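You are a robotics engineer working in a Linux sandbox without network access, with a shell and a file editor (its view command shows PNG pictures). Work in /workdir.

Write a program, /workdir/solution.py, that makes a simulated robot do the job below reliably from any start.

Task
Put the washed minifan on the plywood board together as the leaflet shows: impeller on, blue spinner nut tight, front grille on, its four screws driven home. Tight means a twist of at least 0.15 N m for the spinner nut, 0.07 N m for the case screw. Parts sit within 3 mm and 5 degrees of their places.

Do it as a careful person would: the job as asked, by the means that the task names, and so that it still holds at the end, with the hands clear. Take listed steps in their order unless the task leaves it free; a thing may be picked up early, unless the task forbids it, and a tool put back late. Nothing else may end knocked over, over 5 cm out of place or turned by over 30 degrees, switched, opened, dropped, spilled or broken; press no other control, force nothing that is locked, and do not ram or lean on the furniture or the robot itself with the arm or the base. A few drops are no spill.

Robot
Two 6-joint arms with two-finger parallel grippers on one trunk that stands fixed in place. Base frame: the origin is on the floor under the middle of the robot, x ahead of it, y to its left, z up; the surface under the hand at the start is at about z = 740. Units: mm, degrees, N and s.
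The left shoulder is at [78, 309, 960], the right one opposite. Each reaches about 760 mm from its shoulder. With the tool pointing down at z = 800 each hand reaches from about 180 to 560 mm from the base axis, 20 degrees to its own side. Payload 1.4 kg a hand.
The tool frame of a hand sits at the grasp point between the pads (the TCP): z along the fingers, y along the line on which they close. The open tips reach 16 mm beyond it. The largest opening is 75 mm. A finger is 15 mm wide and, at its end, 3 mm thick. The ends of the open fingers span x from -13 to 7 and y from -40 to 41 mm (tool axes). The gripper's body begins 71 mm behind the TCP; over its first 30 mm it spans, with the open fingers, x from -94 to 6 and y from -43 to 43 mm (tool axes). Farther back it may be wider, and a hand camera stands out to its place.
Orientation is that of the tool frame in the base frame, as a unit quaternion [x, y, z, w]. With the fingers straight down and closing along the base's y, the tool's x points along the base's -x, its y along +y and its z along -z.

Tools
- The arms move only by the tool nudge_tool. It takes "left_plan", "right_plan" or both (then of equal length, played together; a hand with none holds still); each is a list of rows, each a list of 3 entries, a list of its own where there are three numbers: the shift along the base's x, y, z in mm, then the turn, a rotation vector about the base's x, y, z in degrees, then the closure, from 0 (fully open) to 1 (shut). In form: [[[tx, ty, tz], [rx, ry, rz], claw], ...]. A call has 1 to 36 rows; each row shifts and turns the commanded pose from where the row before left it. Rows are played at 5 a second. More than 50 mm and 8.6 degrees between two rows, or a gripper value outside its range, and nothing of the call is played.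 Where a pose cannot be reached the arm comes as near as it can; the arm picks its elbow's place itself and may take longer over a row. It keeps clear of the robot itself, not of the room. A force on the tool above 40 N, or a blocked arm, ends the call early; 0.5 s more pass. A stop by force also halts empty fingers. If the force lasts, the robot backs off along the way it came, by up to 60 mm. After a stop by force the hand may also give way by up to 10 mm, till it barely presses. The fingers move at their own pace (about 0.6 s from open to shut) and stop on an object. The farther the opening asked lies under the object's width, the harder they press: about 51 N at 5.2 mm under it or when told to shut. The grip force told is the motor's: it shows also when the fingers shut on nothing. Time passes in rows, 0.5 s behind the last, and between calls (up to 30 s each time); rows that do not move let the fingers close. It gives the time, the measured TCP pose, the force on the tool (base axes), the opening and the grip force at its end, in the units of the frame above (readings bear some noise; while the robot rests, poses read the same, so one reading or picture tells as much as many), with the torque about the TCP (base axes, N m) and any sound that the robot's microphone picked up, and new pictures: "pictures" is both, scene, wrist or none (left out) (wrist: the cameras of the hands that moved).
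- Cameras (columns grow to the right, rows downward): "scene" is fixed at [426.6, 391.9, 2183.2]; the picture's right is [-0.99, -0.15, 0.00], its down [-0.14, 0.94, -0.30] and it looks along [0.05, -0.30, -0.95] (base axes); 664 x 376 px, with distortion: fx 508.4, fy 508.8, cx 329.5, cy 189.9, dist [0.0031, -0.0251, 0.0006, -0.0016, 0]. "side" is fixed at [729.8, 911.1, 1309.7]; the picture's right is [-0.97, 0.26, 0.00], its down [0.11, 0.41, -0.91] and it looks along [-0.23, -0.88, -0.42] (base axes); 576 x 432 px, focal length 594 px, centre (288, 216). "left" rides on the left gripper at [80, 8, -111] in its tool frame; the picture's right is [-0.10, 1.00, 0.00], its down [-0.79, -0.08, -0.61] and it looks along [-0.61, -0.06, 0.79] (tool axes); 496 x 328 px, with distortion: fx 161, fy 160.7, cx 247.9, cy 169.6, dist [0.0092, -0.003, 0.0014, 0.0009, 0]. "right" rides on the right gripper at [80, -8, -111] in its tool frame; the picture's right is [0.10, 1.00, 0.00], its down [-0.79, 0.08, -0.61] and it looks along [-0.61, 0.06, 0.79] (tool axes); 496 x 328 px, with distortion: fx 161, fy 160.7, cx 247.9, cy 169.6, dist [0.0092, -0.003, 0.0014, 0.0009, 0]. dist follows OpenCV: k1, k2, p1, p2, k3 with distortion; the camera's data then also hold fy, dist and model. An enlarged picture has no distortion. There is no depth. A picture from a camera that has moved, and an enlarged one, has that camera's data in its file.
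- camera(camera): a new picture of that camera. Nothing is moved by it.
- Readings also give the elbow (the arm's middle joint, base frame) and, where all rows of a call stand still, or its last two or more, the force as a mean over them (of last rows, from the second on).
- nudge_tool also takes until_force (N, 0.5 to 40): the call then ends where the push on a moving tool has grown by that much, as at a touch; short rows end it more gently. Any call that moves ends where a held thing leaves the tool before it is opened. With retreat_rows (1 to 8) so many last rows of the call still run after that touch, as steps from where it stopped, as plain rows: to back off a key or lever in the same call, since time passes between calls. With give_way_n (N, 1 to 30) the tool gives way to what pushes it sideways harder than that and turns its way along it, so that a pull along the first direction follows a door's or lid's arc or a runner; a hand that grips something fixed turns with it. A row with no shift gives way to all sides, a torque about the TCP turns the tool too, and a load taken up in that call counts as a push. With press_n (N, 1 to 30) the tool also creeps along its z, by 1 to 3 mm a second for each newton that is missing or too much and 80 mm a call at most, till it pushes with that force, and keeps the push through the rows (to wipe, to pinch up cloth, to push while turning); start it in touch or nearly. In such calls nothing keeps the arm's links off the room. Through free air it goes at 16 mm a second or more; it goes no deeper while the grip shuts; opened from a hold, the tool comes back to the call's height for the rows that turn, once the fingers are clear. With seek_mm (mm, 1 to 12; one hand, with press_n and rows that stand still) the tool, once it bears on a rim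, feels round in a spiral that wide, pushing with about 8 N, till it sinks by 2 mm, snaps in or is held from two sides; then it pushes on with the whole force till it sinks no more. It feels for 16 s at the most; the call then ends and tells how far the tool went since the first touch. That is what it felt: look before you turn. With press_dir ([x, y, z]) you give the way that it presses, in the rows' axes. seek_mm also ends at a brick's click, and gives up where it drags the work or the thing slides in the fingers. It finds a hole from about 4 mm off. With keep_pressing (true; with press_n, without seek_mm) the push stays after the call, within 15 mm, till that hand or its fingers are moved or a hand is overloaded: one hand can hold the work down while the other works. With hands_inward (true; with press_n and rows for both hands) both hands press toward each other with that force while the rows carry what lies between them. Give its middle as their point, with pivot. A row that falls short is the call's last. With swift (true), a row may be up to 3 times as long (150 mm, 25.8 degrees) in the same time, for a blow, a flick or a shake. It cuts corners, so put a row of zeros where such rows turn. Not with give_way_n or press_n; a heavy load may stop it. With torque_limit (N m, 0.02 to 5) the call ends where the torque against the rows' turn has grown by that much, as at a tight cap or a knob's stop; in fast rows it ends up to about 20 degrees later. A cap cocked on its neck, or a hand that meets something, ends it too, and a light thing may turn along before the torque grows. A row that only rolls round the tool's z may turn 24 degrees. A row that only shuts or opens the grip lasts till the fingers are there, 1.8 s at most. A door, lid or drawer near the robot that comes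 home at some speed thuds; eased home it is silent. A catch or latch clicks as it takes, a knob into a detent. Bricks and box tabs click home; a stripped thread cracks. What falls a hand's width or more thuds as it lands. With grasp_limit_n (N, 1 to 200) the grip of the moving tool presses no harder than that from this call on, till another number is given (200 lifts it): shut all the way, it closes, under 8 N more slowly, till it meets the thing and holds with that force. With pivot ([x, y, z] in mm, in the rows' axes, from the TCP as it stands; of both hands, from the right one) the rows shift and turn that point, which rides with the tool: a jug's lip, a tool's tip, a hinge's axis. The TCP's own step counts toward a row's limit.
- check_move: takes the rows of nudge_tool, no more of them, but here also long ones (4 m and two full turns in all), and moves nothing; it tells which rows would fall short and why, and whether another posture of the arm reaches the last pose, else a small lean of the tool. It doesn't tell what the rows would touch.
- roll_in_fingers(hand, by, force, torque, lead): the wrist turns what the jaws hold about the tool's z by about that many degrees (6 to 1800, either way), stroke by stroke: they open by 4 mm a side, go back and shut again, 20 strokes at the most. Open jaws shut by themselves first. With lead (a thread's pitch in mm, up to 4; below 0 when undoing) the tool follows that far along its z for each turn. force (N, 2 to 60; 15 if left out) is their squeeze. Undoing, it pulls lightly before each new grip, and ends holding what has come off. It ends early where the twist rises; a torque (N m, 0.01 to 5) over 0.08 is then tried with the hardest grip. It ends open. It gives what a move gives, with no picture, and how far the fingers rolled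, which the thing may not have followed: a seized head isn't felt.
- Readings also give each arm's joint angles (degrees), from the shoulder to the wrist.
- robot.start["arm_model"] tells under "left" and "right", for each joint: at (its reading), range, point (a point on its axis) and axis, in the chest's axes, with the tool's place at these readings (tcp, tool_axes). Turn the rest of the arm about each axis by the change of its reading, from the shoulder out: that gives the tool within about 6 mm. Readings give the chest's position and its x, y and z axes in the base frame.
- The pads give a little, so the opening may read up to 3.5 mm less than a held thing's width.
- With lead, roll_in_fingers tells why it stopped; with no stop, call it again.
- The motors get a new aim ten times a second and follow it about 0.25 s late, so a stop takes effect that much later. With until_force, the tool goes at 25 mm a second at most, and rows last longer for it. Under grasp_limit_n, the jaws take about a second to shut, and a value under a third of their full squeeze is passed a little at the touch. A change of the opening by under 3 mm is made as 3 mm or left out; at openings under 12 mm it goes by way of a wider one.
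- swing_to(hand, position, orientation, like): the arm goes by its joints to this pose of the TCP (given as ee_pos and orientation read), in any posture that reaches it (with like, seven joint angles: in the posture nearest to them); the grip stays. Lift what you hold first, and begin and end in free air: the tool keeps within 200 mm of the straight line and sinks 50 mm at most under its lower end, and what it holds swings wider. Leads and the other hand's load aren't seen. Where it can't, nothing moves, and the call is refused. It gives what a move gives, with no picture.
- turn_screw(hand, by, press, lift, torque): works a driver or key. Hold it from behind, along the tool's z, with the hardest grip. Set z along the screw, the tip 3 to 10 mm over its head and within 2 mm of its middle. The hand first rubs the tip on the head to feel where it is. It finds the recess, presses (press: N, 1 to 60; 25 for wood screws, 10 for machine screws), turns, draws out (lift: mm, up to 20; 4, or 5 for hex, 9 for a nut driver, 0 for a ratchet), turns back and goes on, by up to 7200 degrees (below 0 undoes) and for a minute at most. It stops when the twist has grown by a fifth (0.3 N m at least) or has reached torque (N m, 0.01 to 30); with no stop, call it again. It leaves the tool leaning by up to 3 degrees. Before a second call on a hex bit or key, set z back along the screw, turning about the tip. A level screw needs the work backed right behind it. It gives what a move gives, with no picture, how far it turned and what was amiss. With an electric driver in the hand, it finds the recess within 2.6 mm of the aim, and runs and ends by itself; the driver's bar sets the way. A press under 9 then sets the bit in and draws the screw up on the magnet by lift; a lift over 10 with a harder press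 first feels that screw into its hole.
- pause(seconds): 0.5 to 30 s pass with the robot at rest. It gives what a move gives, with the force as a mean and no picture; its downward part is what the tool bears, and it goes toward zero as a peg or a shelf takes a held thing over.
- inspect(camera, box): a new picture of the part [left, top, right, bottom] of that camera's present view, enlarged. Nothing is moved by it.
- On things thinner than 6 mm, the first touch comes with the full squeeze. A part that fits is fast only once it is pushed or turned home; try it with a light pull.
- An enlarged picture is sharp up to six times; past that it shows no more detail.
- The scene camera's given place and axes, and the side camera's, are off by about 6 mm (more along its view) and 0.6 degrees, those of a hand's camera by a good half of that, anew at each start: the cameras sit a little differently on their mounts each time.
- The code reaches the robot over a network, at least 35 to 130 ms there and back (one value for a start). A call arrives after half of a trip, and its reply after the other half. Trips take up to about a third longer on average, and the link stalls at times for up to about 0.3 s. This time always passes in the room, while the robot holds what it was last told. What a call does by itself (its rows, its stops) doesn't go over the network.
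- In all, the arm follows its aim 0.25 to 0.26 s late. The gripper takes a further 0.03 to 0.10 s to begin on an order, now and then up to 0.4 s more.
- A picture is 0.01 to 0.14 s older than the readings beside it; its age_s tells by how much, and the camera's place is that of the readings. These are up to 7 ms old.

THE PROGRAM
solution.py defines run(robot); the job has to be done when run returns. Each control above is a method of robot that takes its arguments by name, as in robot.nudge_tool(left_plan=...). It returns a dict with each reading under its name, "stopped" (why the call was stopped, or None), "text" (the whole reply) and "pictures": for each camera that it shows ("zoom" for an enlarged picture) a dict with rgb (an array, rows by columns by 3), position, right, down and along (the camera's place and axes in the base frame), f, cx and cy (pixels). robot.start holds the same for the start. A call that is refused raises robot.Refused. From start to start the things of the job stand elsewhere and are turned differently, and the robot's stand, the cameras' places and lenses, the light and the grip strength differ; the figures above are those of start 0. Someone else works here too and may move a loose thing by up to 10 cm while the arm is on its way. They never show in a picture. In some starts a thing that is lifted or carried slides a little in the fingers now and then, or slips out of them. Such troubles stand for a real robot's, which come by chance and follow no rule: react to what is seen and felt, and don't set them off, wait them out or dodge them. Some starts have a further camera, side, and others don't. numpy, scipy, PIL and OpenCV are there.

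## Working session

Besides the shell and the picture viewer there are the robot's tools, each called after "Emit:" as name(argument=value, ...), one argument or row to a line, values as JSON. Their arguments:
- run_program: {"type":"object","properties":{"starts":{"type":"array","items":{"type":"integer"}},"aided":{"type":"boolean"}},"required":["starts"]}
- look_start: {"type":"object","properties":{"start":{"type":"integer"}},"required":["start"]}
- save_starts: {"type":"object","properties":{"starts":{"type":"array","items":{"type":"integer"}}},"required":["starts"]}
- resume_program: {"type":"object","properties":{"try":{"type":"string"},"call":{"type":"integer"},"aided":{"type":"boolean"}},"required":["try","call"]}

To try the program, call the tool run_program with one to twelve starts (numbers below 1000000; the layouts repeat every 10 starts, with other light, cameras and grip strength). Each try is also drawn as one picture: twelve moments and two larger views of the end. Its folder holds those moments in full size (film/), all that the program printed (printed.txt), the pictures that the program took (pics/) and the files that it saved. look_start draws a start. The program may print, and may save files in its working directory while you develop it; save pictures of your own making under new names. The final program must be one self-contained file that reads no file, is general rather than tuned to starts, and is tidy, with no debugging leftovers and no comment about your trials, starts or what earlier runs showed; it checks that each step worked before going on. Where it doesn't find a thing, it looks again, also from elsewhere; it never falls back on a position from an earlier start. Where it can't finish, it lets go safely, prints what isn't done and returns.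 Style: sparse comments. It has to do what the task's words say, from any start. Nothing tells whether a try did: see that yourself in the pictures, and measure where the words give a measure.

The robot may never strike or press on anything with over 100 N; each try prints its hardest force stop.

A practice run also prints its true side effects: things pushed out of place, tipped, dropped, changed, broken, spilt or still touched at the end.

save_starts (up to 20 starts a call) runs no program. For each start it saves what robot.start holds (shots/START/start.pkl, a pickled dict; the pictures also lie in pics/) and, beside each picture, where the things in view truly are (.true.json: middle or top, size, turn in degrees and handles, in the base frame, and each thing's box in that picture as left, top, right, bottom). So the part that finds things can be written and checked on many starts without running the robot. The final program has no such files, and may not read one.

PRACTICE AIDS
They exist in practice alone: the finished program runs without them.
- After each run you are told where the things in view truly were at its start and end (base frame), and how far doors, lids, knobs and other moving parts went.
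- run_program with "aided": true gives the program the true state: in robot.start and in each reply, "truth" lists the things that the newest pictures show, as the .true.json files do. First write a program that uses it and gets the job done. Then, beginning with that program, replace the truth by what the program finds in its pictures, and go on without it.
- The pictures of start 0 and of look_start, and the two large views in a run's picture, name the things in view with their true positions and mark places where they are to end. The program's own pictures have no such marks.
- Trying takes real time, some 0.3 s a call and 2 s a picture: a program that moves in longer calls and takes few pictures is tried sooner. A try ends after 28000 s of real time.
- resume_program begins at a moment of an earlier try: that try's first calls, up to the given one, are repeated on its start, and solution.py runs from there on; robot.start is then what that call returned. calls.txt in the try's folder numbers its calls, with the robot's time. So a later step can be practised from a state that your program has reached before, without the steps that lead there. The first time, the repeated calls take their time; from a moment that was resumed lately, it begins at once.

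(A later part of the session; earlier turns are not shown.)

View /workdir/v/a.png

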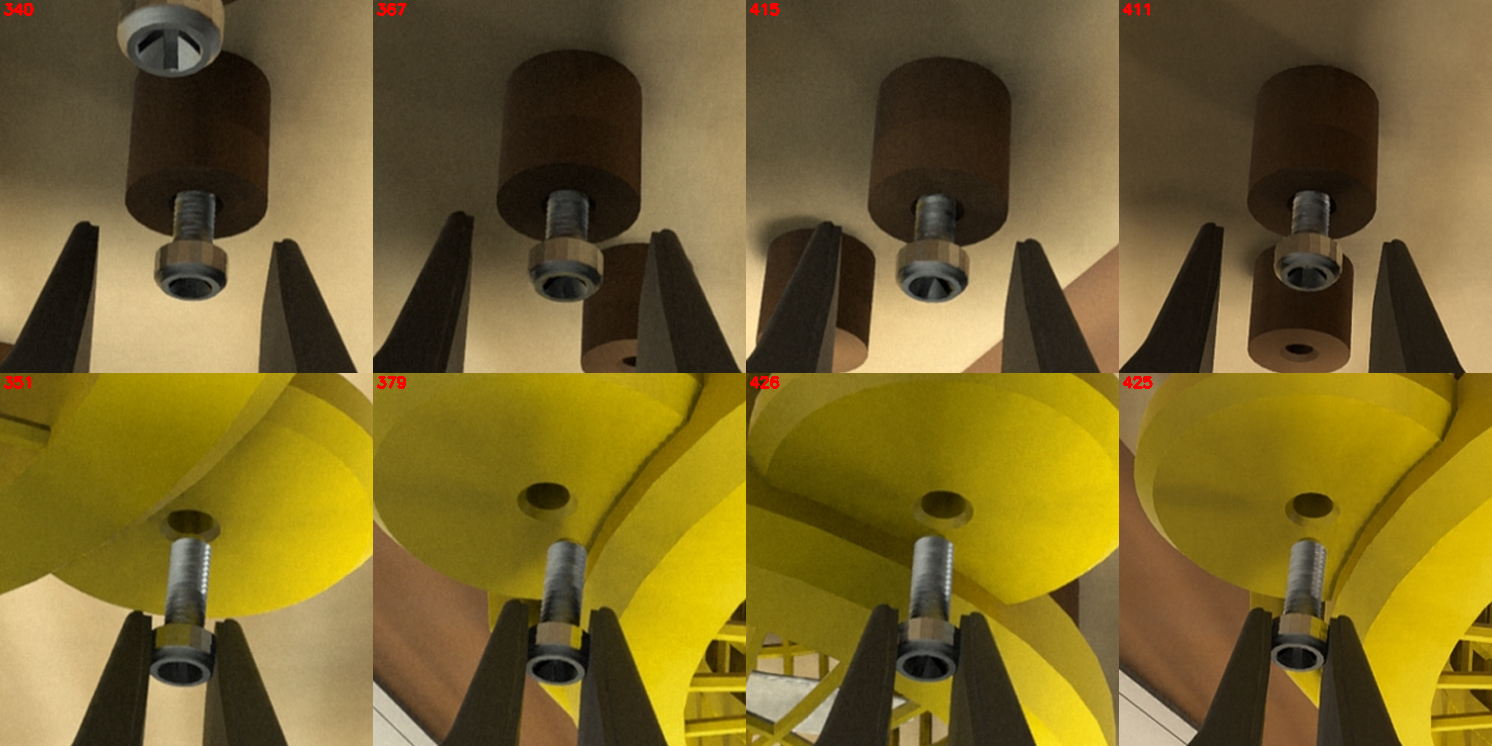

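```bash
cd /workdir && for x in "037_start26 t506" "038_start45 t504" "039_start45 t522" "037_start30 t437"; do set -- $x; echo == $x; grep -B11 -E "^>> (take|seize) $2 screw" runs/$1/log.txt | sed -E 's/ M \[[^]]*\]//; s/ +/ /g; s/(err \[[^]]*\]) \[[^]]*\]/\1/' | cut -c1-135; done
```

```text
== 037_start26 t506
#337 travel t496.1 r at [ 223.13 -128.84 -11.52] err [ 0.25 -0.83 1.15] F [-2.5 -0.8 -1. ] gap 21.8 0.1 
 f083_screw_in_holder score 0.86 n 95 off [ 1.48 -1.01 2.18 -0.31 -0.08 0. ] 0.1s
#339 take t498.1 r at [ 224.54 -130.78 -41.98] err [-0.66 -0.46 3.53] F [ 0.4 -0.1 1.2] gap 21.8 0.0 
#340 settle t499.0 r at [ 224.54 -130.78 -41.98] err [0. 0. 0.] F [0.1 0.5 2.1] gap 21.8 0.0 out of reach right hand out of reach, appr
#341 settle t499.8 r at [ 224.54 -130.78 -41.98] err [0. 0. 0.] F [ 0.3 -0.3 0.8] gap 21.8 0.1 out of reach right hand out of reach, ap
#342 settle t500.7 r at [ 224.54 -130.78 -41.98] err [-0.66 -0.46 3.53] F [ 0.7 -0.1 1.1] gap 21.8 0.2 
#343 settle t501.5 r at [ 224.54 -130.78 -41.98] err [0. 0. 0.] F [ 1.4 -0.6 0.4] gap 21.8 0.0 out of reach right hand out of reach, ap
#344 settle t502.4 r at [ 224.54 -130.78 -41.98] err [0. 0. 0.] F [-0.1 -0.5 1.1] gap 21.8 0.1 out of reach right hand out of reach, ap
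 f084_screw_in_holder score 0.90 n 95 off [-0.43 -0.46 -0.3 -0.12 -0.04 0. ] 0.1s
#346 take t504.0 r at [ 224.48 -130.58 -42.48] err [ 0.2 0. -0.5] F [ 0.8 -0.1 0.5] gap 7.5 57.2 
#347 take t505.7 r at [ 224.55 -130.7 -18.09] err [-0.15 -0.08 -0.6 ] F [-0.1 0.1 -1.8] gap 7.5 57.0 
>> take t506 screw True 7.5 [10.41 0.04 31.71]
== 038_start45 t504
#321 release t487.6 r at [-72.53 -75.48 25.75] err [-0.02 1.39 1.41] F [1.3 0.6 1. ] gap 13.7 0.1 
#322 release t489.8 r at [-73.98 -76.03 70.77] err [0.7 1.35 0.12] F [-4.5 -2.4 -0.5] gap 13.7 0.1 
#323 travel t493.6 l at [-261.61 -526.95 171.09] err [1.62 0.45 0.18] F [1.1 1.1 1. ] gap 75.0 0.1 
>> stand_screw t494 True [([514.0, 6.0, 846.0], -131.0, 0)]
#326 travel t498.1 r at [224.72 -77.98 -12.34] err [-0.63 -0.81 0.53] F [-0.2 0. 0.8] gap 21.7 0.0 
 f102_screw_in_holder score 0.69 n 95 off [ 3.98 -0.07 2.11 -0.24 -0.27 -0. ] 0.1s
#328 take t499.9 r at [229.03 -77. -41.27] err [0. 0. 0.] F [-0.4 1.1 1.6] gap 21.7 0.1 out of reach right hand out of reach, approache
#329 settle t500.8 r at [229.04 -77. -41.37] err [0. 0. 0.] F [-0.2 0.6 0.2] gap 21.7 0.0 out of reach right hand out of reach, approac
 f103_screw_in_holder score 0.82 n 95 off [ 0.49 -0.52 1.05 -0.06 0.03 -0. ] 0.1s
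#331 take t501.9 r at [228.32 -77.11 -41.97] err [ 0.4 0.6 -0.6] F [0.1 0.7 1.9] gap 7.4 53.7 
#332 take t503.8 r at [227.69 -78.34 -17.8 ] err [-0.43 1.35 -0.88] F [ 0.1 -0.6 -0.6] gap 7.4 54.3 
>> take t504 screw True 7.4 [10.51 0.12 30.89]
== 039_start45 t522
>> stand_screw t509 True [([515.0, 21.0, 846.0], -136.0, 0)]
#339 travel t513.6 r at [223.41 -76.49 -12.96] err [ 1.15 -0.55 -0.07] F [-1.2 0. 1.1] gap 21.7 0.0 
 f090_screw_in_holder score 0.69 n 94 off [ 3.61 -1.27 2.81 -0.2 -0.33 -0. ] 0.1s
#341 take t514.9 r at [226.45 -78.03 -24.68] err [1.22 0.07 0.42] F [-0.5 0.8 1.6] gap 21.7 0.1 
#342 lower t516.3 r at [226.94 -78.11 -38.25] err [ 0.78 -0.18 0.85] F [-0.9 -0.7 0. ] gap 21.7 0.0 
#343 lower t517.5 r at [227.17 -77.75 -41.6 ] err [ 0.91 -0.61 0.5 ] F [-0.3 0.5 0.4] gap 21.7 0.0 
#344 lower t518.5 r at [227.17 -77.75 -41.6 ] err [ 0.84 -0.64 3.55] F [-0.5 -0.1 1. ] gap 21.7 0.1 
#345 settle t519.3 r at [227.17 -77.75 -41.6 ] err [0. 0. 0.] F [-1. 0.2 0. ] gap 21.7 0.1 out of reach right hand out of reach, approa
 f091_screw_in_holder score 0.85 n 95 off [ 0.37 -0.61 0.34 -0.1 0.11 -0. ] 0.1s
#347 take t520.5 r at [227.04 -78.26 -41.99] err [-0.3 0.5 -0.4] F [0.1 0. 2.9] gap 7.6 53.4 
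#348 take t522.4 r at [227.28 -79.06 -18.26] err [-0.7 0.37 -1.3 ] F [ 0.4 -0.1 -2. ] gap 7.6 54.4 
>> take t522 screw True 7.6 [11.62 0.11 30.11]
== 037_start30 t437
#265 travel t420.7 l at [-244.06 -512.52 171.39] err [-0.6 0.99 1.51] F [1.5 1.4 0. ] gap 74.8 0.1 
>> put_grille t421 call 265
#267 travel t425.3 r at [ 32.2 -19.28 148.36] err [-2.97 -0.65 -0.16] F [-2.9 -0.8 -1.6] gap 74.8 0.1 
 f057_grille score 0.81 n 380 off [ 0.11 3.51 0.99 0.23 -0.12 -0.13] 0.3s
#270 travel t431.0 r at [178.2 -77.23 -11.35] err [0.96 0.47 1.87] F [-1. -0.5 0.7] gap 22.1 0.0 
 f058_screw_in_holder score 0.59 n 95 off [ 1.55 -0.57 0.31 0.4 -0.09 -0. ] 0.1s
#272 take t433.3 r at [178.76 -78.03 -47.71] err [1.52 1.32 0.19] F [-0.6 0. 1.1] gap 22.1 0.0 
#273 settle t434.1 r at [180.82 -78.22 -49.19] err [-0.08 0.02 -1.31] F [ 0.5 0.6 -0.9] gap 22.1 0.1 
 f059_screw_in_holder score 0.69 n 96 off [ 0.68 -0.68 1.05 -0.15 -0.06 -0. ] 0.1s
#275 take t435.4 r at [181.15 -77.99 -48.78] err [-0.18 -0.38 -0.91] F [-0.8 -0.3 -0.3] gap 7.6 51.3 
#276 take t437.0 r at [180.82 -76.67 -24.44] err [ 1.16 -0.76 -0.67] F [ 0.8 0.8 -0.3] gap 7.6 51.2 
>> take t437 screw True 7.6 [10.8 -0.01 24.48]
```

```bash
cd /workdir; ls; wc src/*.py; cat src/h_screws.py
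```

```text
__pycache__
dev
old
pics
runs
shots
solution.py
src
start0
v
  103   344  2499 src/a_geom.py
  280  1859 14415 src/b_vision.py
  191  1376  9479 src/c_parts.py
  286  1964 14520 src/d_arm.py
  206  1293  9106 src/e_board.py
  265  1733 13104 src/f_loose.py
  111   532  4256 src/g_fan.py
  283  1784 13775 src/h_screws.py
  198  1091  8819 src/i_drive.py
   35   137  1339 src/j_run.py
 1958 12113 91312 total


# ---------------------------------------------------------------- the screws

HEAD_LOOSE, HEAD_HOME = 14.3, 10.0
FRONT_VIEWS = (400, 30, 30, 35), (400, 30, 20, 35), (400, 30, 40, 35)
SIDE_VIEWS = (420, 30, -40, 45), (440, 30, -30, 45), (420, 30, -50, 40)
LOW_VIEWS = (340, 40, -35, 40), (360, 40, -20, 35)
SCREW_LOOKOUTS = (190, -70), (60, -170), (190, 80), (320, -170), (-160, -110), (-160, 80)
SCREW_RESTS = [spin(a) @ ON_ITS_SIDE for a in range(0, 360, 15)] + [np.eye(4), ON_ITS_HEAD]
SETTING_GRIP = lying_grip(LYING_SCREW, 180, -18)


def crossing(rays, points, pull=0):
    """The point nearest to the lines through the points along the rays, if a weight may pull it toward zero."""
    across = [np.eye(3) - np.outer(ray, ray) for ray in rays]
    return np.linalg.solve(sum(across) + pull, sum(P @ p for P, p in zip(across, points)))


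class Guided(Load):
    """A load whose tip is brought to one of the holes under the eye of the other hand."""

    def __init__(self, hand, eye, part, hole, height):
        super().__init__(hand, part, hand.load.held, hand.load.source, hole + height * Z)
        self.eye, self.hole, self.seen = eye, hole, eye.board

    def tip(self):
        return inv(self.frame) @ self.hand.pose @ self.held

    def sight_from(self, views):
        """What sight_tip finds from the first of the views that shows the tip."""
        for view in views:
            if holds(self.hand, self.part) and look_from(self.eye, at(self.eye.board, self.hole + 40 * Z), *view):
                seen = sight(self.eye)
                self.seen = self.eye.board if seen is None else seen
                found = self.sight_tip()
                if found:
                    return found
        raise Failed(f"the {self.part.name}'s tip is not to be seen over the hole")

    def correct(self, rays, places, deviations, axis=None):
        """Takes in the lines on which the tip was seen, given how far off it may be ahead, aside and up. Returns how far it was."""
        ahead, tip = self.ahead(self.swing()), self.tip()
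        pull = np.array([ahead, np.cross(Z, ahead), Z]).T * 0.6 / deviations
        way = crossing(rays, [place - self.place() for place in places], pull @ pull.T)
        tilt = 0 * Z if axis is None else np.degrees(np.cross(tip[:3, 2], axis))
        self.held = inv(self.hand.pose) @ self.frame @ pose(tip[:3, 3] + way, rot(tilt) @ tip[:3, :3])
        return norm(way)


class Insertion(Guided):
    """A screw on its way into its hole."""

    def __init__(self, hand, eye, hole):
        super().__init__(hand, eye, UPRIGHT_SCREW, hole, HEAD_LOOSE - SCREW)
        along_pads = spin(heading(self.held[1, :3]) - 90)
        self.held, self.source = self.held @ along_pads, self.source @ along_pads
        self.ear = pose(hole, rot(Z * heading(hole)))
        self.flat = (inv(self.held) @ hand.mount)[2, 3] < 20

    def find_tip(self, hand, fan):
        """A hand's ray to the tip and the screw's pose, in the fan's frame as the ear under the screw gives it."""
        shot = hand.shot(at(fan @ self.tip(), 3 * Z), 21)
        shot.hide_gripper(fan @ inv(self.frame) @ self.hand.pose, self.hand.gap)
        tip = Fit(shot, screw_over_ear, fan @ self.tip(), carried(spread(3, 1.2, 2, 1, 6, 0.1), shift(z=-15)), 9)
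        shot.hide(at(tip.pose, [p + z * Z for p in circle(3.2) for z in (0.5, SCREW)]))
        under = Fit(shot, ear, fan @ self.ear, spread(1.5, 0.1), 3)
        if tip.score < 0.6 or under.score < 0.55 or tip.count < 12:
            return None
        tip, camera = (self.ear @ inv(under.pose) @ T for T in (tip.pose, shot.camera))
        return unit(tip[:3, 3] - camera[:3, 3]), tip

    def sight_tip(self):
        return self.find_tip(self.eye, self.seen)

    def sights(self, watched):
        """The tip as both cameras see it. A hand that lies flat cannot see the ear, and the eye then looks twice."""
        if not self.flat:
            return [watched and self.sight_tip() or self.sight_from(LOW_VIEWS + SIDE_VIEWS), self.find_tip(self.hand, self.frame)]
        sights = [self.sight_from(LOW_VIEWS + SIDE_VIEWS)]
        with suppress(Failed):
            sights.append(self.sight_from(FRONT_VIEWS))
        return sights

    def hover(self, swing, watched):
        """Brings the tip over the hole. It comes from above each time, so that the joints lag as they will on the way in."""
        for _ in range(5):
            self.hand.move(*(self.goal(z, swing) for z in (20.5, 17.5, 15.5, 14.5)))
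            if not watched:
                self.sight_fan()
            rays, tips = zip(*filter(None, self.sights(watched)))
            askew = between(tips[0][:3, 2], self.tip()[:3, 2]) > 6
            self.correct(rays, [T[:3, 3] - self.spot for T in tips], (4, 1.5, 3), tips[0][:3, 2] if askew else None)
            self.hand.catch_up(0.7)
            if norm(self.place()[:2]) < 0.7 and not askew:
                return
            watched = True

    def feel_in(self, swing):
        """Draws the tip to and fro across the hole under a light push."""
        star = [circle(3)[k] for k in (0, 6, 8, 2, 4, 10)] + [0 * Z]
        pushed = [self.hand.pushing(self.goal(-1.5, swing, p), self.held[:3, 3], -3 * Z) for p in star]
        self.hand.move(*pushed, self.goal(-1.5, swing), pace=(3, 2), rest=1)

    def set_in(self):
        """True once the tip has sunk into the thread's mouth, past the top of the boss."""
        hand, swings = self.hand, sorted(range(-45, 76, 15), key=lambda a: abs(a - 35 * self.flat))
        swing = next((a for a in swings if comes_down(hand, self.goal(0, a))), None)
        if swing is None or hand.travel(self.goal(25, swing), -RIM_HEIGHT):
            return False
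        for attempt, passed in enumerate((0.9, 1.0, 1.1, 1.3, 1.5)):
            self.hover(swing, attempt > 0)
            hand.move(self.goal(-2, swing), pace=(2, 2), rest=1)
            if self.place()[2] > 0:
                self.feel_in(swing)
            if self.place()[2] < passed:
                return holds(hand, self.part)
        return False


def farthest_first(hand, points):
    return sorted(map(tuple, points), key=lambda p: -norm(at(hand.board, p) - hand.base))


def take_standing(hand, part, seen, hole):
    grip = upright_grip(hand, part, seen, at(hand.board, hole), least=26)
    return grip is not None and take(hand, part, seen, grip, 200)


def screw_near(hand, point, reach):
    """The best fit of a screw that lies or stands near a point of the board's frame, and its middle in that frame."""
    fit = silhouette(hand, [hand.board @ shift(*point[:2], ground_under(point)) @ T for T in SCREW_RESTS], reach)
    return fit, at(inv(hand.board) @ fit.pose, MID_SCREW)


def steel_round(hand, x, y):
    """Looks over the ground round a spot, tile by tile. Returns the places that look like a screw, the likeliest first."""
    if not look_from(hand, at(hand.board, (x, y, -RIM_HEIGHT)), 360, 5):
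        return []
    sight(hand)
    found = [screw_near(hand, np.add((x, y), tile), 80) for tile in product((-80, 0, 80), repeat=2)]
    found = [screw_near(hand, point, 16) for fit, point in found if fit.score > 0.5]
    points = [point for fit, point in sorted(found, key=lambda item: -item[0].score) if fit.score > 0.53]
    return [p for k, p in enumerate(points) if all(norm(p - other) > 10 for other in points[:k])]


def fallen_screws(hand):
    """Yields each screw on the board or the table that a closer look confirms."""
    views = cycle([(280, 5, 0), (280, 20, 35), (280, 20, -35)])
    for point in (point for spot in SCREW_LOOKOUTS for point in steel_round(hand, *spot)):
        for view in islice(views, 3):
            if look_from(hand, at(hand.board, point), *view):
                sight(hand)
                fit, _ = screw_near(hand, point, 20)
                if fit.score > 0.56:
                    yield fit.pose
                    break


def stray_grips(hand, seen, misses):
    """The yaw, lean and opening of each grip that gets at a fallen screw: roomy and square ones first, more mixed after each miss."""
    grips = []
    for yaw, lean in product(heading(seen[:3, 2]) + np.arange(0, 360, 15), (-30, -15, 0, 15, 32, 48)):
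        T = level_grip(STRAY_SCREW, yaw, lean)(seen)
        askew, way_in = abs(T[:3, 1] @ seen[:3, 2]), [T @ shift(z=-back) for back in (110, 70, 45, 25, 10, 0)]
        if askew < 0.9 and hand.room(T) > 2:
            opening = 20 + 14 * askew
            leeway = min(hand.leeway([shift(z=35) @ way_in[0], *way_in], opening, FIXTURE), hand.leeway([T], 6, FIXTURE))
            if leeway > -2.5:  # the hulls are that much larger than the fingers
                awkward = 5 * askew ** 2 + abs(lean + 10) / 20 + T[:3, 0] @ seen[:3, 2]
                grips.append((awkward - min(leeway, 7) + np.random.normal(0, 0.3 + misses), yaw, lean, opening))
    return [grip[1:] for grip in sorted(grips)]


def lay_handy(hand, seen, lean):
    """Lays a fallen screw on free wood, where it can be taken anew. One that stood is leant over till it topples."""
    if abs(seen[2, 2]) < 0.7:
        grip = lying_grip(STRAY_SCREW, 180 * (hand.load.held[0, 2] < 0), lean)
    else:
        grip = lying_grip(STRAY_SCREW, *((180, 48) if lean < 8 else (0, -30)))
    handy = shift(260, -15, -RIM_HEIGHT) @ spin(90) @ ON_ITS_SIDE
    place = next(free_places(hand, STRAY_SCREW, handy, grip, SETTING_GRIP), handy)
    hand.load = Load(hand, STRAY_SCREW, inv(grip(place)) @ place, place)
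    hand.load.lay()


def move_screw(hand, seen, misses):
    """Takes a fallen screw by any grip, coming in along the fingers, and lays it handier. False if that fails."""
    for yaw, lean, opening in stray_grips(hand, seen, misses):
        grip = level_grip(STRAY_SCREW, yaw, lean)
        far, near = (grip(seen) @ shift(z=-back) for back in (110, 35))
        if hand.can(far, grip(seen)):
            hand.travel(far, gap=opening)
            taken = not hand.move(near, pace=(12, 4), rest=1) and seize(hand, STRAY_SCREW, seen, grip, 200, -far[:3, 2])
            hand.move(far, pace=(10, 4))
            if taken:
                lay_handy(hand, seen, lean)
            return taken
    return False


def take_fallen(hand, seen, hole, misses):
    """Takes a fallen screw so that it can be stood in the hole, or else lays it handier for that. False if neither works."""
    grip = seen[2, 2] > 0.7 and upright_grip(hand, UPRIGHT_SCREW, seen, at(hand.board, hole), least=26)
    if grip:
        return take(hand, UPRIGHT_SCREW, seen, grip, 200)
    if abs(seen[2, 2]) < 0.7 and hand.room(SETTING_GRIP(seen)) > 5 and comes_down(hand, SETTING_GRIP(seen)):
        return take(hand, LYING_SCREW, seen, SETTING_GRIP, 200)
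    return move_screw(hand, seen, misses)


def fetch_screw(hand, holders, hole):
    """Takes a screw from the next holder that has one, or else one that has fallen."""
    for holder in islice(holders, 2 * len(HOLDERS)):
        if take_standing(hand, STANDING_SCREW, hand.board @ pose(holder + (STANDING - SCREW) * Z), hole):
            return
    for _ in range(5):
        if not any(take_fallen(hand, seen, hole, k) for k, seen in enumerate(fallen_screws(hand))) or hand.load:
            break
    if not hand.load:
        raise Failed("a fallen screw could not be picked up")


def stand_screw(hand, eye, hole):
    """Stands the held screw in the hole, or puts it back. True if it went in."""
    hand.load = Insertion(hand, eye, hole)
    try:
        went_in = hand.load.set_in()
    except Failed:
        went_in = False
    if went_in:
        hand.release(13.5)
    eye.park()
    if not went_in:
        hand.load.lay()
    return went_in


def find_heads(hand):
    """For each hole, where a head stands at it in the fan's frame, as seen from several sides, or None."""
    lines = {tuple(hole): [] for hole in HOLES}
    for view, aside in enumerate((-40, 0, 40, 20, -20)):
        if view > 2 and min(map(len, lines.values())) > 1:
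            break
        fan = inspect_fan(hand, (310, 25 if aside else 5, aside))
        for hole, found in lines.items():
            guess = fan @ pose(hole + (HEAD_LOOSE - SCREW) * Z)
            seen = look(hand, SET_SCREW, guess, spread(2.5, 2.5, 2, 0.5, 0.5, 0.1), 6, strict=True)
            if seen is not None:
                top, eye = at(inv(fan), [at(seen, SCREW * Z), at(hand.pose, hand.mount[:3, 3])])
                found.append((unit(top - eye), top))
    proud = lambda found: len(found) > 1 and crossing(*zip(*found))[2] > HEAD_HOME
    return {hole: np.mean(found, 0)[1] if proud(found) else None for hole, found in lines.items()}


def put_screw(hand, eye, hole, holders):
    for _ in range(4):
        fetch_screw(hand, holders, hole)
        if stand_screw(hand, eye, hole):
            return


def reset_screw(hand, eye, hole, top):
    """Takes a screw that has missed the thread, by where the top of its head is, and stands it in the hole anew."""
    if take_standing(hand, SET_SCREW, hand.board @ pose(top - SCREW * Z), hole):
        stand_screw(hand, eye, hole)


def put_screws(hand, eye):
    inspect_fan(hand)
    holders, wrong = cycle(farthest_first(hand, HOLDERS)), dict.fromkeys(map(tuple, HOLES))
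    for play in (2.6, 2.8, 3.0, 3.5):
        for hole in farthest_first(hand, wrong):
            with suppress(Failed):
                if wrong[hole] is None:
                    put_screw(hand, eye, np.array(hole), holders)
                else:
                    reset_screw(hand, eye, np.array(hole), wrong[hole])
            empty(hand)
        wrong = {hole: top for hole, top in find_heads(hand).items() if top is None or norm(top - hole - HEAD_LOOSE * Z) > play}
        if not wrong:
            return
    raise Failed(f"{len(wrong)} of the screws could not be stood in the holes")
```

```bash
cd /workdir; cat src/f_loose.py
```

```text
# ---------------------------------------------------------------- loose things

class Part:
    """A loose thing.

    Its outline (None for a screw that is told by its silhouette), the ball round it, the height and width
    of its grip and its outermost points; the patch that it makes in a picture, the end of the board where
    it lies, how it rests there and the turns to try. sure holds the scores from which a fit is believed
    where the part is expected and where it is sought; pad is the point of the tool that takes it when it
    lies, and play tells how far the width in the fingers may differ.
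    """

    def __init__(self, name, model, middle, radius, grip, width, hull,
                 patch=None, side=1, rest=np.eye(4), turns=(0,), sure=(0.52, 0.55), pad=None, opening=None, play=3.5):
        self.name, self.model, self.middle, self.radius, self.hull = name, model, middle * Z, radius, np.array(hull)
        self.grip, self.width, self.opening, self.play = grip * Z, width, opening or width + 24, play
        self.patch, self.side, self.rest, self.turns, self.sure, self.pad = patch, side, rest, turns, sure, pad


IMPELLER = Part("impeller", impeller, 22, 35, 18, 32, circle(70), (Ground.white, 8500, 10), sure=(0.6, 0.75))
NUT = Part("spinner nut", nut, 10, 25, 6.5, 27.5, [0 * Z], (Ground.blue, 800, 2), -1)
GRILLE = Part("grille", grille, 13, 140, 19, 42, circle(130), (Ground.yellow, 36000, 14), -1,
              shift(z=6.7), range(0, 90, 10), (0.5, 0.72))
DRIVER = Part("screwdriver", screwdriver, 102, 120, DRIVER_REACH, 34, [0 * Z, 100 * Z, 205 * Z], (Ground.black, 2100, 4), 1,
              pose((-157, 0, 7), rot(Y * 87.5)), (0, 180), (0.57, 0.6), (0, 0, 3))
ON_ITS_SIDE, ON_ITS_HEAD = pose((-10.8, 0, 2.4), rot(Y * 81.6)), pose(SCREW * Z, rot(180 * X))
STANDING_SCREW = Part("screw", screw_in_holder, 4.5, 18, 12.5, 9, [0 * Z], opening=22)
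SET_SCREW = Part("screw", head_on_ear, SCREW, 10, 13.5, 9, [0 * Z], sure=(0.45, 0.52), opening=16)
UPRIGHT_SCREW = Part("screw", None, 9.5, 10, 12.5, 9, [0 * Z], opening=20)
LYING_SCREW = Part("screw", None, 9.5, 10, 16.2, 9, [0 * Z, SCREW * Z], rest=ON_ITS_SIDE, pad=(2.5, 0, 12.5), opening=20)
STRAY_SCREW = Part("screw", None, 9.5, 10, 14, 8.3, [0 * Z, SCREW * Z], rest=ON_ITS_SIDE, pad=(2.5, 0, 12.5), opening=26, play=6.2)
LOOKOUTS = (200, -20), (100, -130), (280, 60), (0, 100), (-150, -100), (-250, 60)


def silhouette(hand, poses, reach):
    shot = hand.shot(at(poses[0], MID_SCREW), 55)
    for solid in FIXTURE:
        shot.hide(at(hand.board, solid))
    return Silhouette(shot, poses, reach)


def look(hand, part, guess, doubt, tries=3, strict=False):
    """The part's pose as the hand sees it near the guess, or None."""
    middle = at(guess, part.middle)
    if part.model is None:
        fit = silhouette(hand, [pose(middle) @ spin(a) @ pose(-middle) @ guess for a in (0, -7, 7, -14, 14)], 14)
        return fit.pose if fit.score > part.sure[strict] else None
    fit = Fit(hand.shot(middle, part.radius + 2.5 * np.sqrt(doubt[0, 0])), part.model, guess, doubt, tries)
    return fit.pose if fit.score > part.sure[strict] and fit.count > 25 else None


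def ground_under(point):
    """The height of the board or the table at a point of the board's frame."""
    return -RIM_HEIGHT - BOARD * (abs(point[:2]) > BOARD_SIZE / 2).any()


def patches(hand, part):
    """Where in view the part may lie, and which way, in the board's frame. Places on the board come first."""
    (mask, area, bridge), shot, height = part.patch, hand.shot(), at(part.rest, part.middle)[2]
    for centre, radius in zip([0 * Z, *HOLES], (102, 29, 29, 29, 29)):
        shot.hide(at(hand.board, centre + cylinder(radius, -40, 15)))
    ground, found = Ground(shot, hand.board, height - RIM_HEIGHT, 450, 280), []
    for point, way in islice(ground.blobs(mask(ground), area, bridge), 3):
        x, y, _ = shot.on_plane(shot.pixel(at(hand.board, point)), hand.board, ground_under(point) + height)
        found.append(shift(x, y, ground_under(point)) @ spin(way))
    return sorted(found, key=lambda T: -T[2, 3])


def search(hand, part):
    """Looks over the board and the table for the part, then from close by whether it is there."""
    doubt = carried(spread(*2 * [min(part.radius / 3, 12)], 2, 0.6, 0.6, 12 if len(part.turns) > 1 else 0.1), part.rest)
    for x, y in LOOKOUTS:
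        for place in patches(hand, part) if look_from(hand, at(hand.board, (part.side * x, y, -RIM_HEIGHT)), 380, 5) else ():
            point = at(hand.board @ place, at(part.rest, part.middle) * Z)
            if not look_from(hand, point, 280, 5):
                continue
            shot = hand.shot(point, 1.2 * part.radius + 30)
            fits = [Fit(shot, part.model, hand.board @ place @ spin(a) @ part.rest, doubt, 9) for a in part.turns]
            fit = max(fits, key=lambda fit: fit.score)
            if fit.score > part.sure[1] and fit.count > 30:
                return fit.pose
    raise Failed(f"the {part.name} was not found")


def least_lean(hand, points, swings=(0,)):
    """The most upright lean at which the hand reaches all the points at ease, also when swung round them."""
    reaches = lambda lean: all(hand.room(gripping(p, hand.toward(p) + a, lean), 24) > 4 for p in points for a in swings)
    return next((lean for lean in range(10, 48, 2) if reaches(lean)), 48)


def comes_down(hand, grip):
    """Whether the hand can come down to the grip, with its fingers off the pegs."""
    return hand.clear(grip) and hand.leeway([grip], 20, PEGS) > 1.5 and hand.can(shift(z=35) @ grip, grip)


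def upright_grip(hand, part, seen, place, swings=(0,), least=0):
    """A way to take the standing part, as a function of its pose, with which it can be stood at the place."""
    point = at(seen, part.grip)
    least = max(least, least_lean(hand, [point + 35 * Z]), least_lean(hand, [place + part.grip + z * Z for z in (0, 30)], swings))
    for lean in range(least, 50, 7):
        for aside in sorted(range(-90, 91, 15), key=abs):
            yaw = hand.toward(point) + aside
            if off_trunk(gripping(point, yaw, lean)) > 35 and comes_down(hand, gripping(point, yaw, lean)):
                return lambda T: gripping(at(T, part.grip), yaw, lean)
    return None


def holds(hand, part):
    return abs(hand.gap + 1.5 - part.width) < part.play


def seize(hand, part, seen, grip, force, back):
    """Closes in on the part from this direction and draws it off that way. True if it is then the hand's load."""
    closer = look(hand, part, seen, carried(spread(5, 5, 0.5 if part is SET_SCREW else 2.5, 0.5, 0.5, 1), part.rest))
    if closer is None and part.model and part is not SET_SCREW:  # from here a stray screw may be hidden
        return False
    seen = seen if closer is None else closer
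    hand.move(pose(20 * back) @ grip(seen), pace=(7, 4))
    hand.lower(grip(seen))
    if norm(offset(hand.pose, grip(seen))[:3]) > 12:
        return False
    for _ in range(2):
        hand.settle(grip(seen), within=0.8)
        before, closer = grip(seen), look(hand, part, seen, carried(spread(1.5, 0.4), part.rest))
        seen = seen if closer is None else closer
        if norm(offset(before, grip(seen))[:3]) < 1.5:
            break
    held, source = inv(hand.pose) @ seen, inv(hand.board) @ seen
    held[1, 3] -= at(held, part.grip)[1]
    hand.move(gap=0, rest=1, grasp_limit_n=force)
    if holds(hand, part):
        hand.homes.setdefault(part.name, source)
        if not hand.move(pose(25 * back) @ hand.pose, pace=(5, 4)) and holds(hand, part):
            hand.load = Load(hand, part, held, source)
            return True
    hand.move(gap=part.opening, rest=1)
    return False


def take(hand, part, seen, grip, force=35):
    """Takes the part up from about where it was seen. True if it is then the hand's load."""
    hand.travel(shift(z=35) @ grip(seen), gap=part.opening)
    return seize(hand, part, seen, grip, force, Z)


class Load:
    """A part in a hand, to be brought upright over a spot of the fan. Heights are those of its origin over that spot."""

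    def __init__(self, hand, part, held, source, spot=0 * Z):
        self.hand, self.part, self.held, self.source = hand, part, held, source
        self.spot, self.frame, self.yaw = spot, hand.board, hand.toward(at(hand.board, spot))

    @property
    def hull(self):
        return at(self.held, self.part.hull)

    def goal(self, z, swing=0, aside=0 * Z):
        T = self.frame @ pose(self.spot + aside + z * Z)
        now = heading(np.cross((T @ inv(self.held))[:3, 1], Z))
        turn = self.yaw + swing - now
        return T @ spin(turn - wrap(turn, 90) if self.part is GRILLE else turn) @ inv(self.held)

    def place(self):
        return at(inv(self.frame) @ self.hand.pose, self.held[:3, 3]) - self.spot

    def swing(self):
        return wrap(heading(np.cross(self.hand.pose[:3, 1], Z)) - self.yaw)

    def ahead(self, swing):
        return rot(Z * (self.yaw + swing)) @ X @ self.frame[:3, :3]

    def sight_fan(self):
        seen = sight(self.hand)
        self.frame = self.hand.board if seen is None else seen

    def in_hand(self):
        """Looks how the part sits in the fingers. False if it is not there."""
        for doubt, tries in ((spread(1, 1.5), 3), (spread(5, 5), 18)) if holds(self.hand, self.part) else ():
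            seen = look(self.hand, self.part, self.hand.pose @ self.held, carried(doubt, pose(-self.part.grip)), tries)
            if seen is not None:
                self.held = inv(self.hand.pose) @ seen
                return True
        return False

    def set_on(self, hover, above, passed, seat, swing=0):
        """Lowers the part toward its seat till it has passed a height, anew where it catches. False if it does not."""
        hand, ahead = self.hand, self.ahead(swing)
        hand.travel(self.goal(hover, swing), -RIM_HEIGHT)
        swing = self.swing()
        for step in (0, 0, -1.5, 1.5, -3, 3):
            if not self.in_hand():
                break
            self.sight_fan()
            hand.settle(self.goal(above, swing, step * ahead), self.held[:3, 3])
            hand.move(self.goal(seat - 4, swing, step * ahead), pace=(2, 2), rest=1)
            if self.place()[2] > seat + 0.5:
                hand.move(*(self.goal(seat - 4, swing, step * ahead + p) for p in circle(2.5) + [0 * Z]), rest=1)
            if self.place()[2] < passed:
                return holds(hand, self.part)
            hand.move(self.goal(hover, swing), pace=(5, 4))
        return False

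    def draw_tight(self, turn, twist):
        """Turns on in small steps till the wrist feels the twist. False if the stroke ends before that."""
        last = 0
        for swing in np.arange(self.swing() - 1, -DRIVER_SWING, -5):
            turn(swing, rest=2)
            if last + self.hand.twist > 2 * twist:
                return True
            last = self.hand.twist
        return False

    def let_go(self):
        self.hand.release(self.part.opening)

    def laying(self, place):
        return place @ inv(self.held)

    def lay(self, place=None):
        """Lays the part down at a pose on the board, or where it was taken."""
        hand, place = self.hand, self.source if place is None else place

        def goal(z):
            T = self.laying(place)
            return hand.board @ shift(z=z + max(1 - RIM_HEIGHT - at(T, 16 * Z)[2], 0)) @ T

        if hand.gap > 0.6 and not hand.travel(goal(35), -RIM_HEIGHT):
            if self.part.model:
                self.in_hand()
            hand.settle(goal(12), within=1)
            hand.lower(goal(-2))
        self.let_go()


def empty(hand):
    if hand.load:
        hand.load.lay()


def level_grip(part, yaw, lean):
    return lambda T: pose(at(T, part.grip), leaning(yaw, lean)) @ pose(np.negative(part.pad))


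def lying_grip(part, turn, lean):
    """A grip on a lying part, as a function of its pose. With turn 180 its tip is on the camera's side."""
    return lambda T: level_grip(part, heading(-T[:3, 2]) + turn, lean)(T)


def at_ease(hand, grip):
    return min(hand.room(grip), hand.room(shift(z=35) @ grip)) > 16 and all(hand.clear(pose(d) @ grip) for d in circle(10))


def free_places(hand, part, near, *grips):
    """Poses in which the part lies free on the board and all the grips reach it, the least turned first."""
    places = [shift(x, y, -RIM_HEIGHT) @ spin(a) @ pose(-at(part.rest, part.middle) * X) @ part.rest
              for x in range(200, 280, 15) for y in range(-15, 61, 15) for a in range(0, 360, 10)]
    for place in sorted(places, key=lambda T: between(T[:3, 2], near[:3, 2]) + 0.2 * norm(T[:2, 3] - near[:2, 3])):
        p = at(place, np.linspace(part.hull[0], part.hull[-1], 12))[:, :2]
        free = (abs(p) < BOARD_SIZE / 2 - 5).all() and np.hypot(*p.T).min() > 140
        if free and np.linalg.norm(p[:, None] - HOLDERS[:, :2], axis=2).min() > 55:
            poses = [grip(hand.board @ place) for grip in grips]
            if all(at_ease(hand, T) for T in poses) and all(comes_down(hand, T) for T in poses):
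                yield place
```

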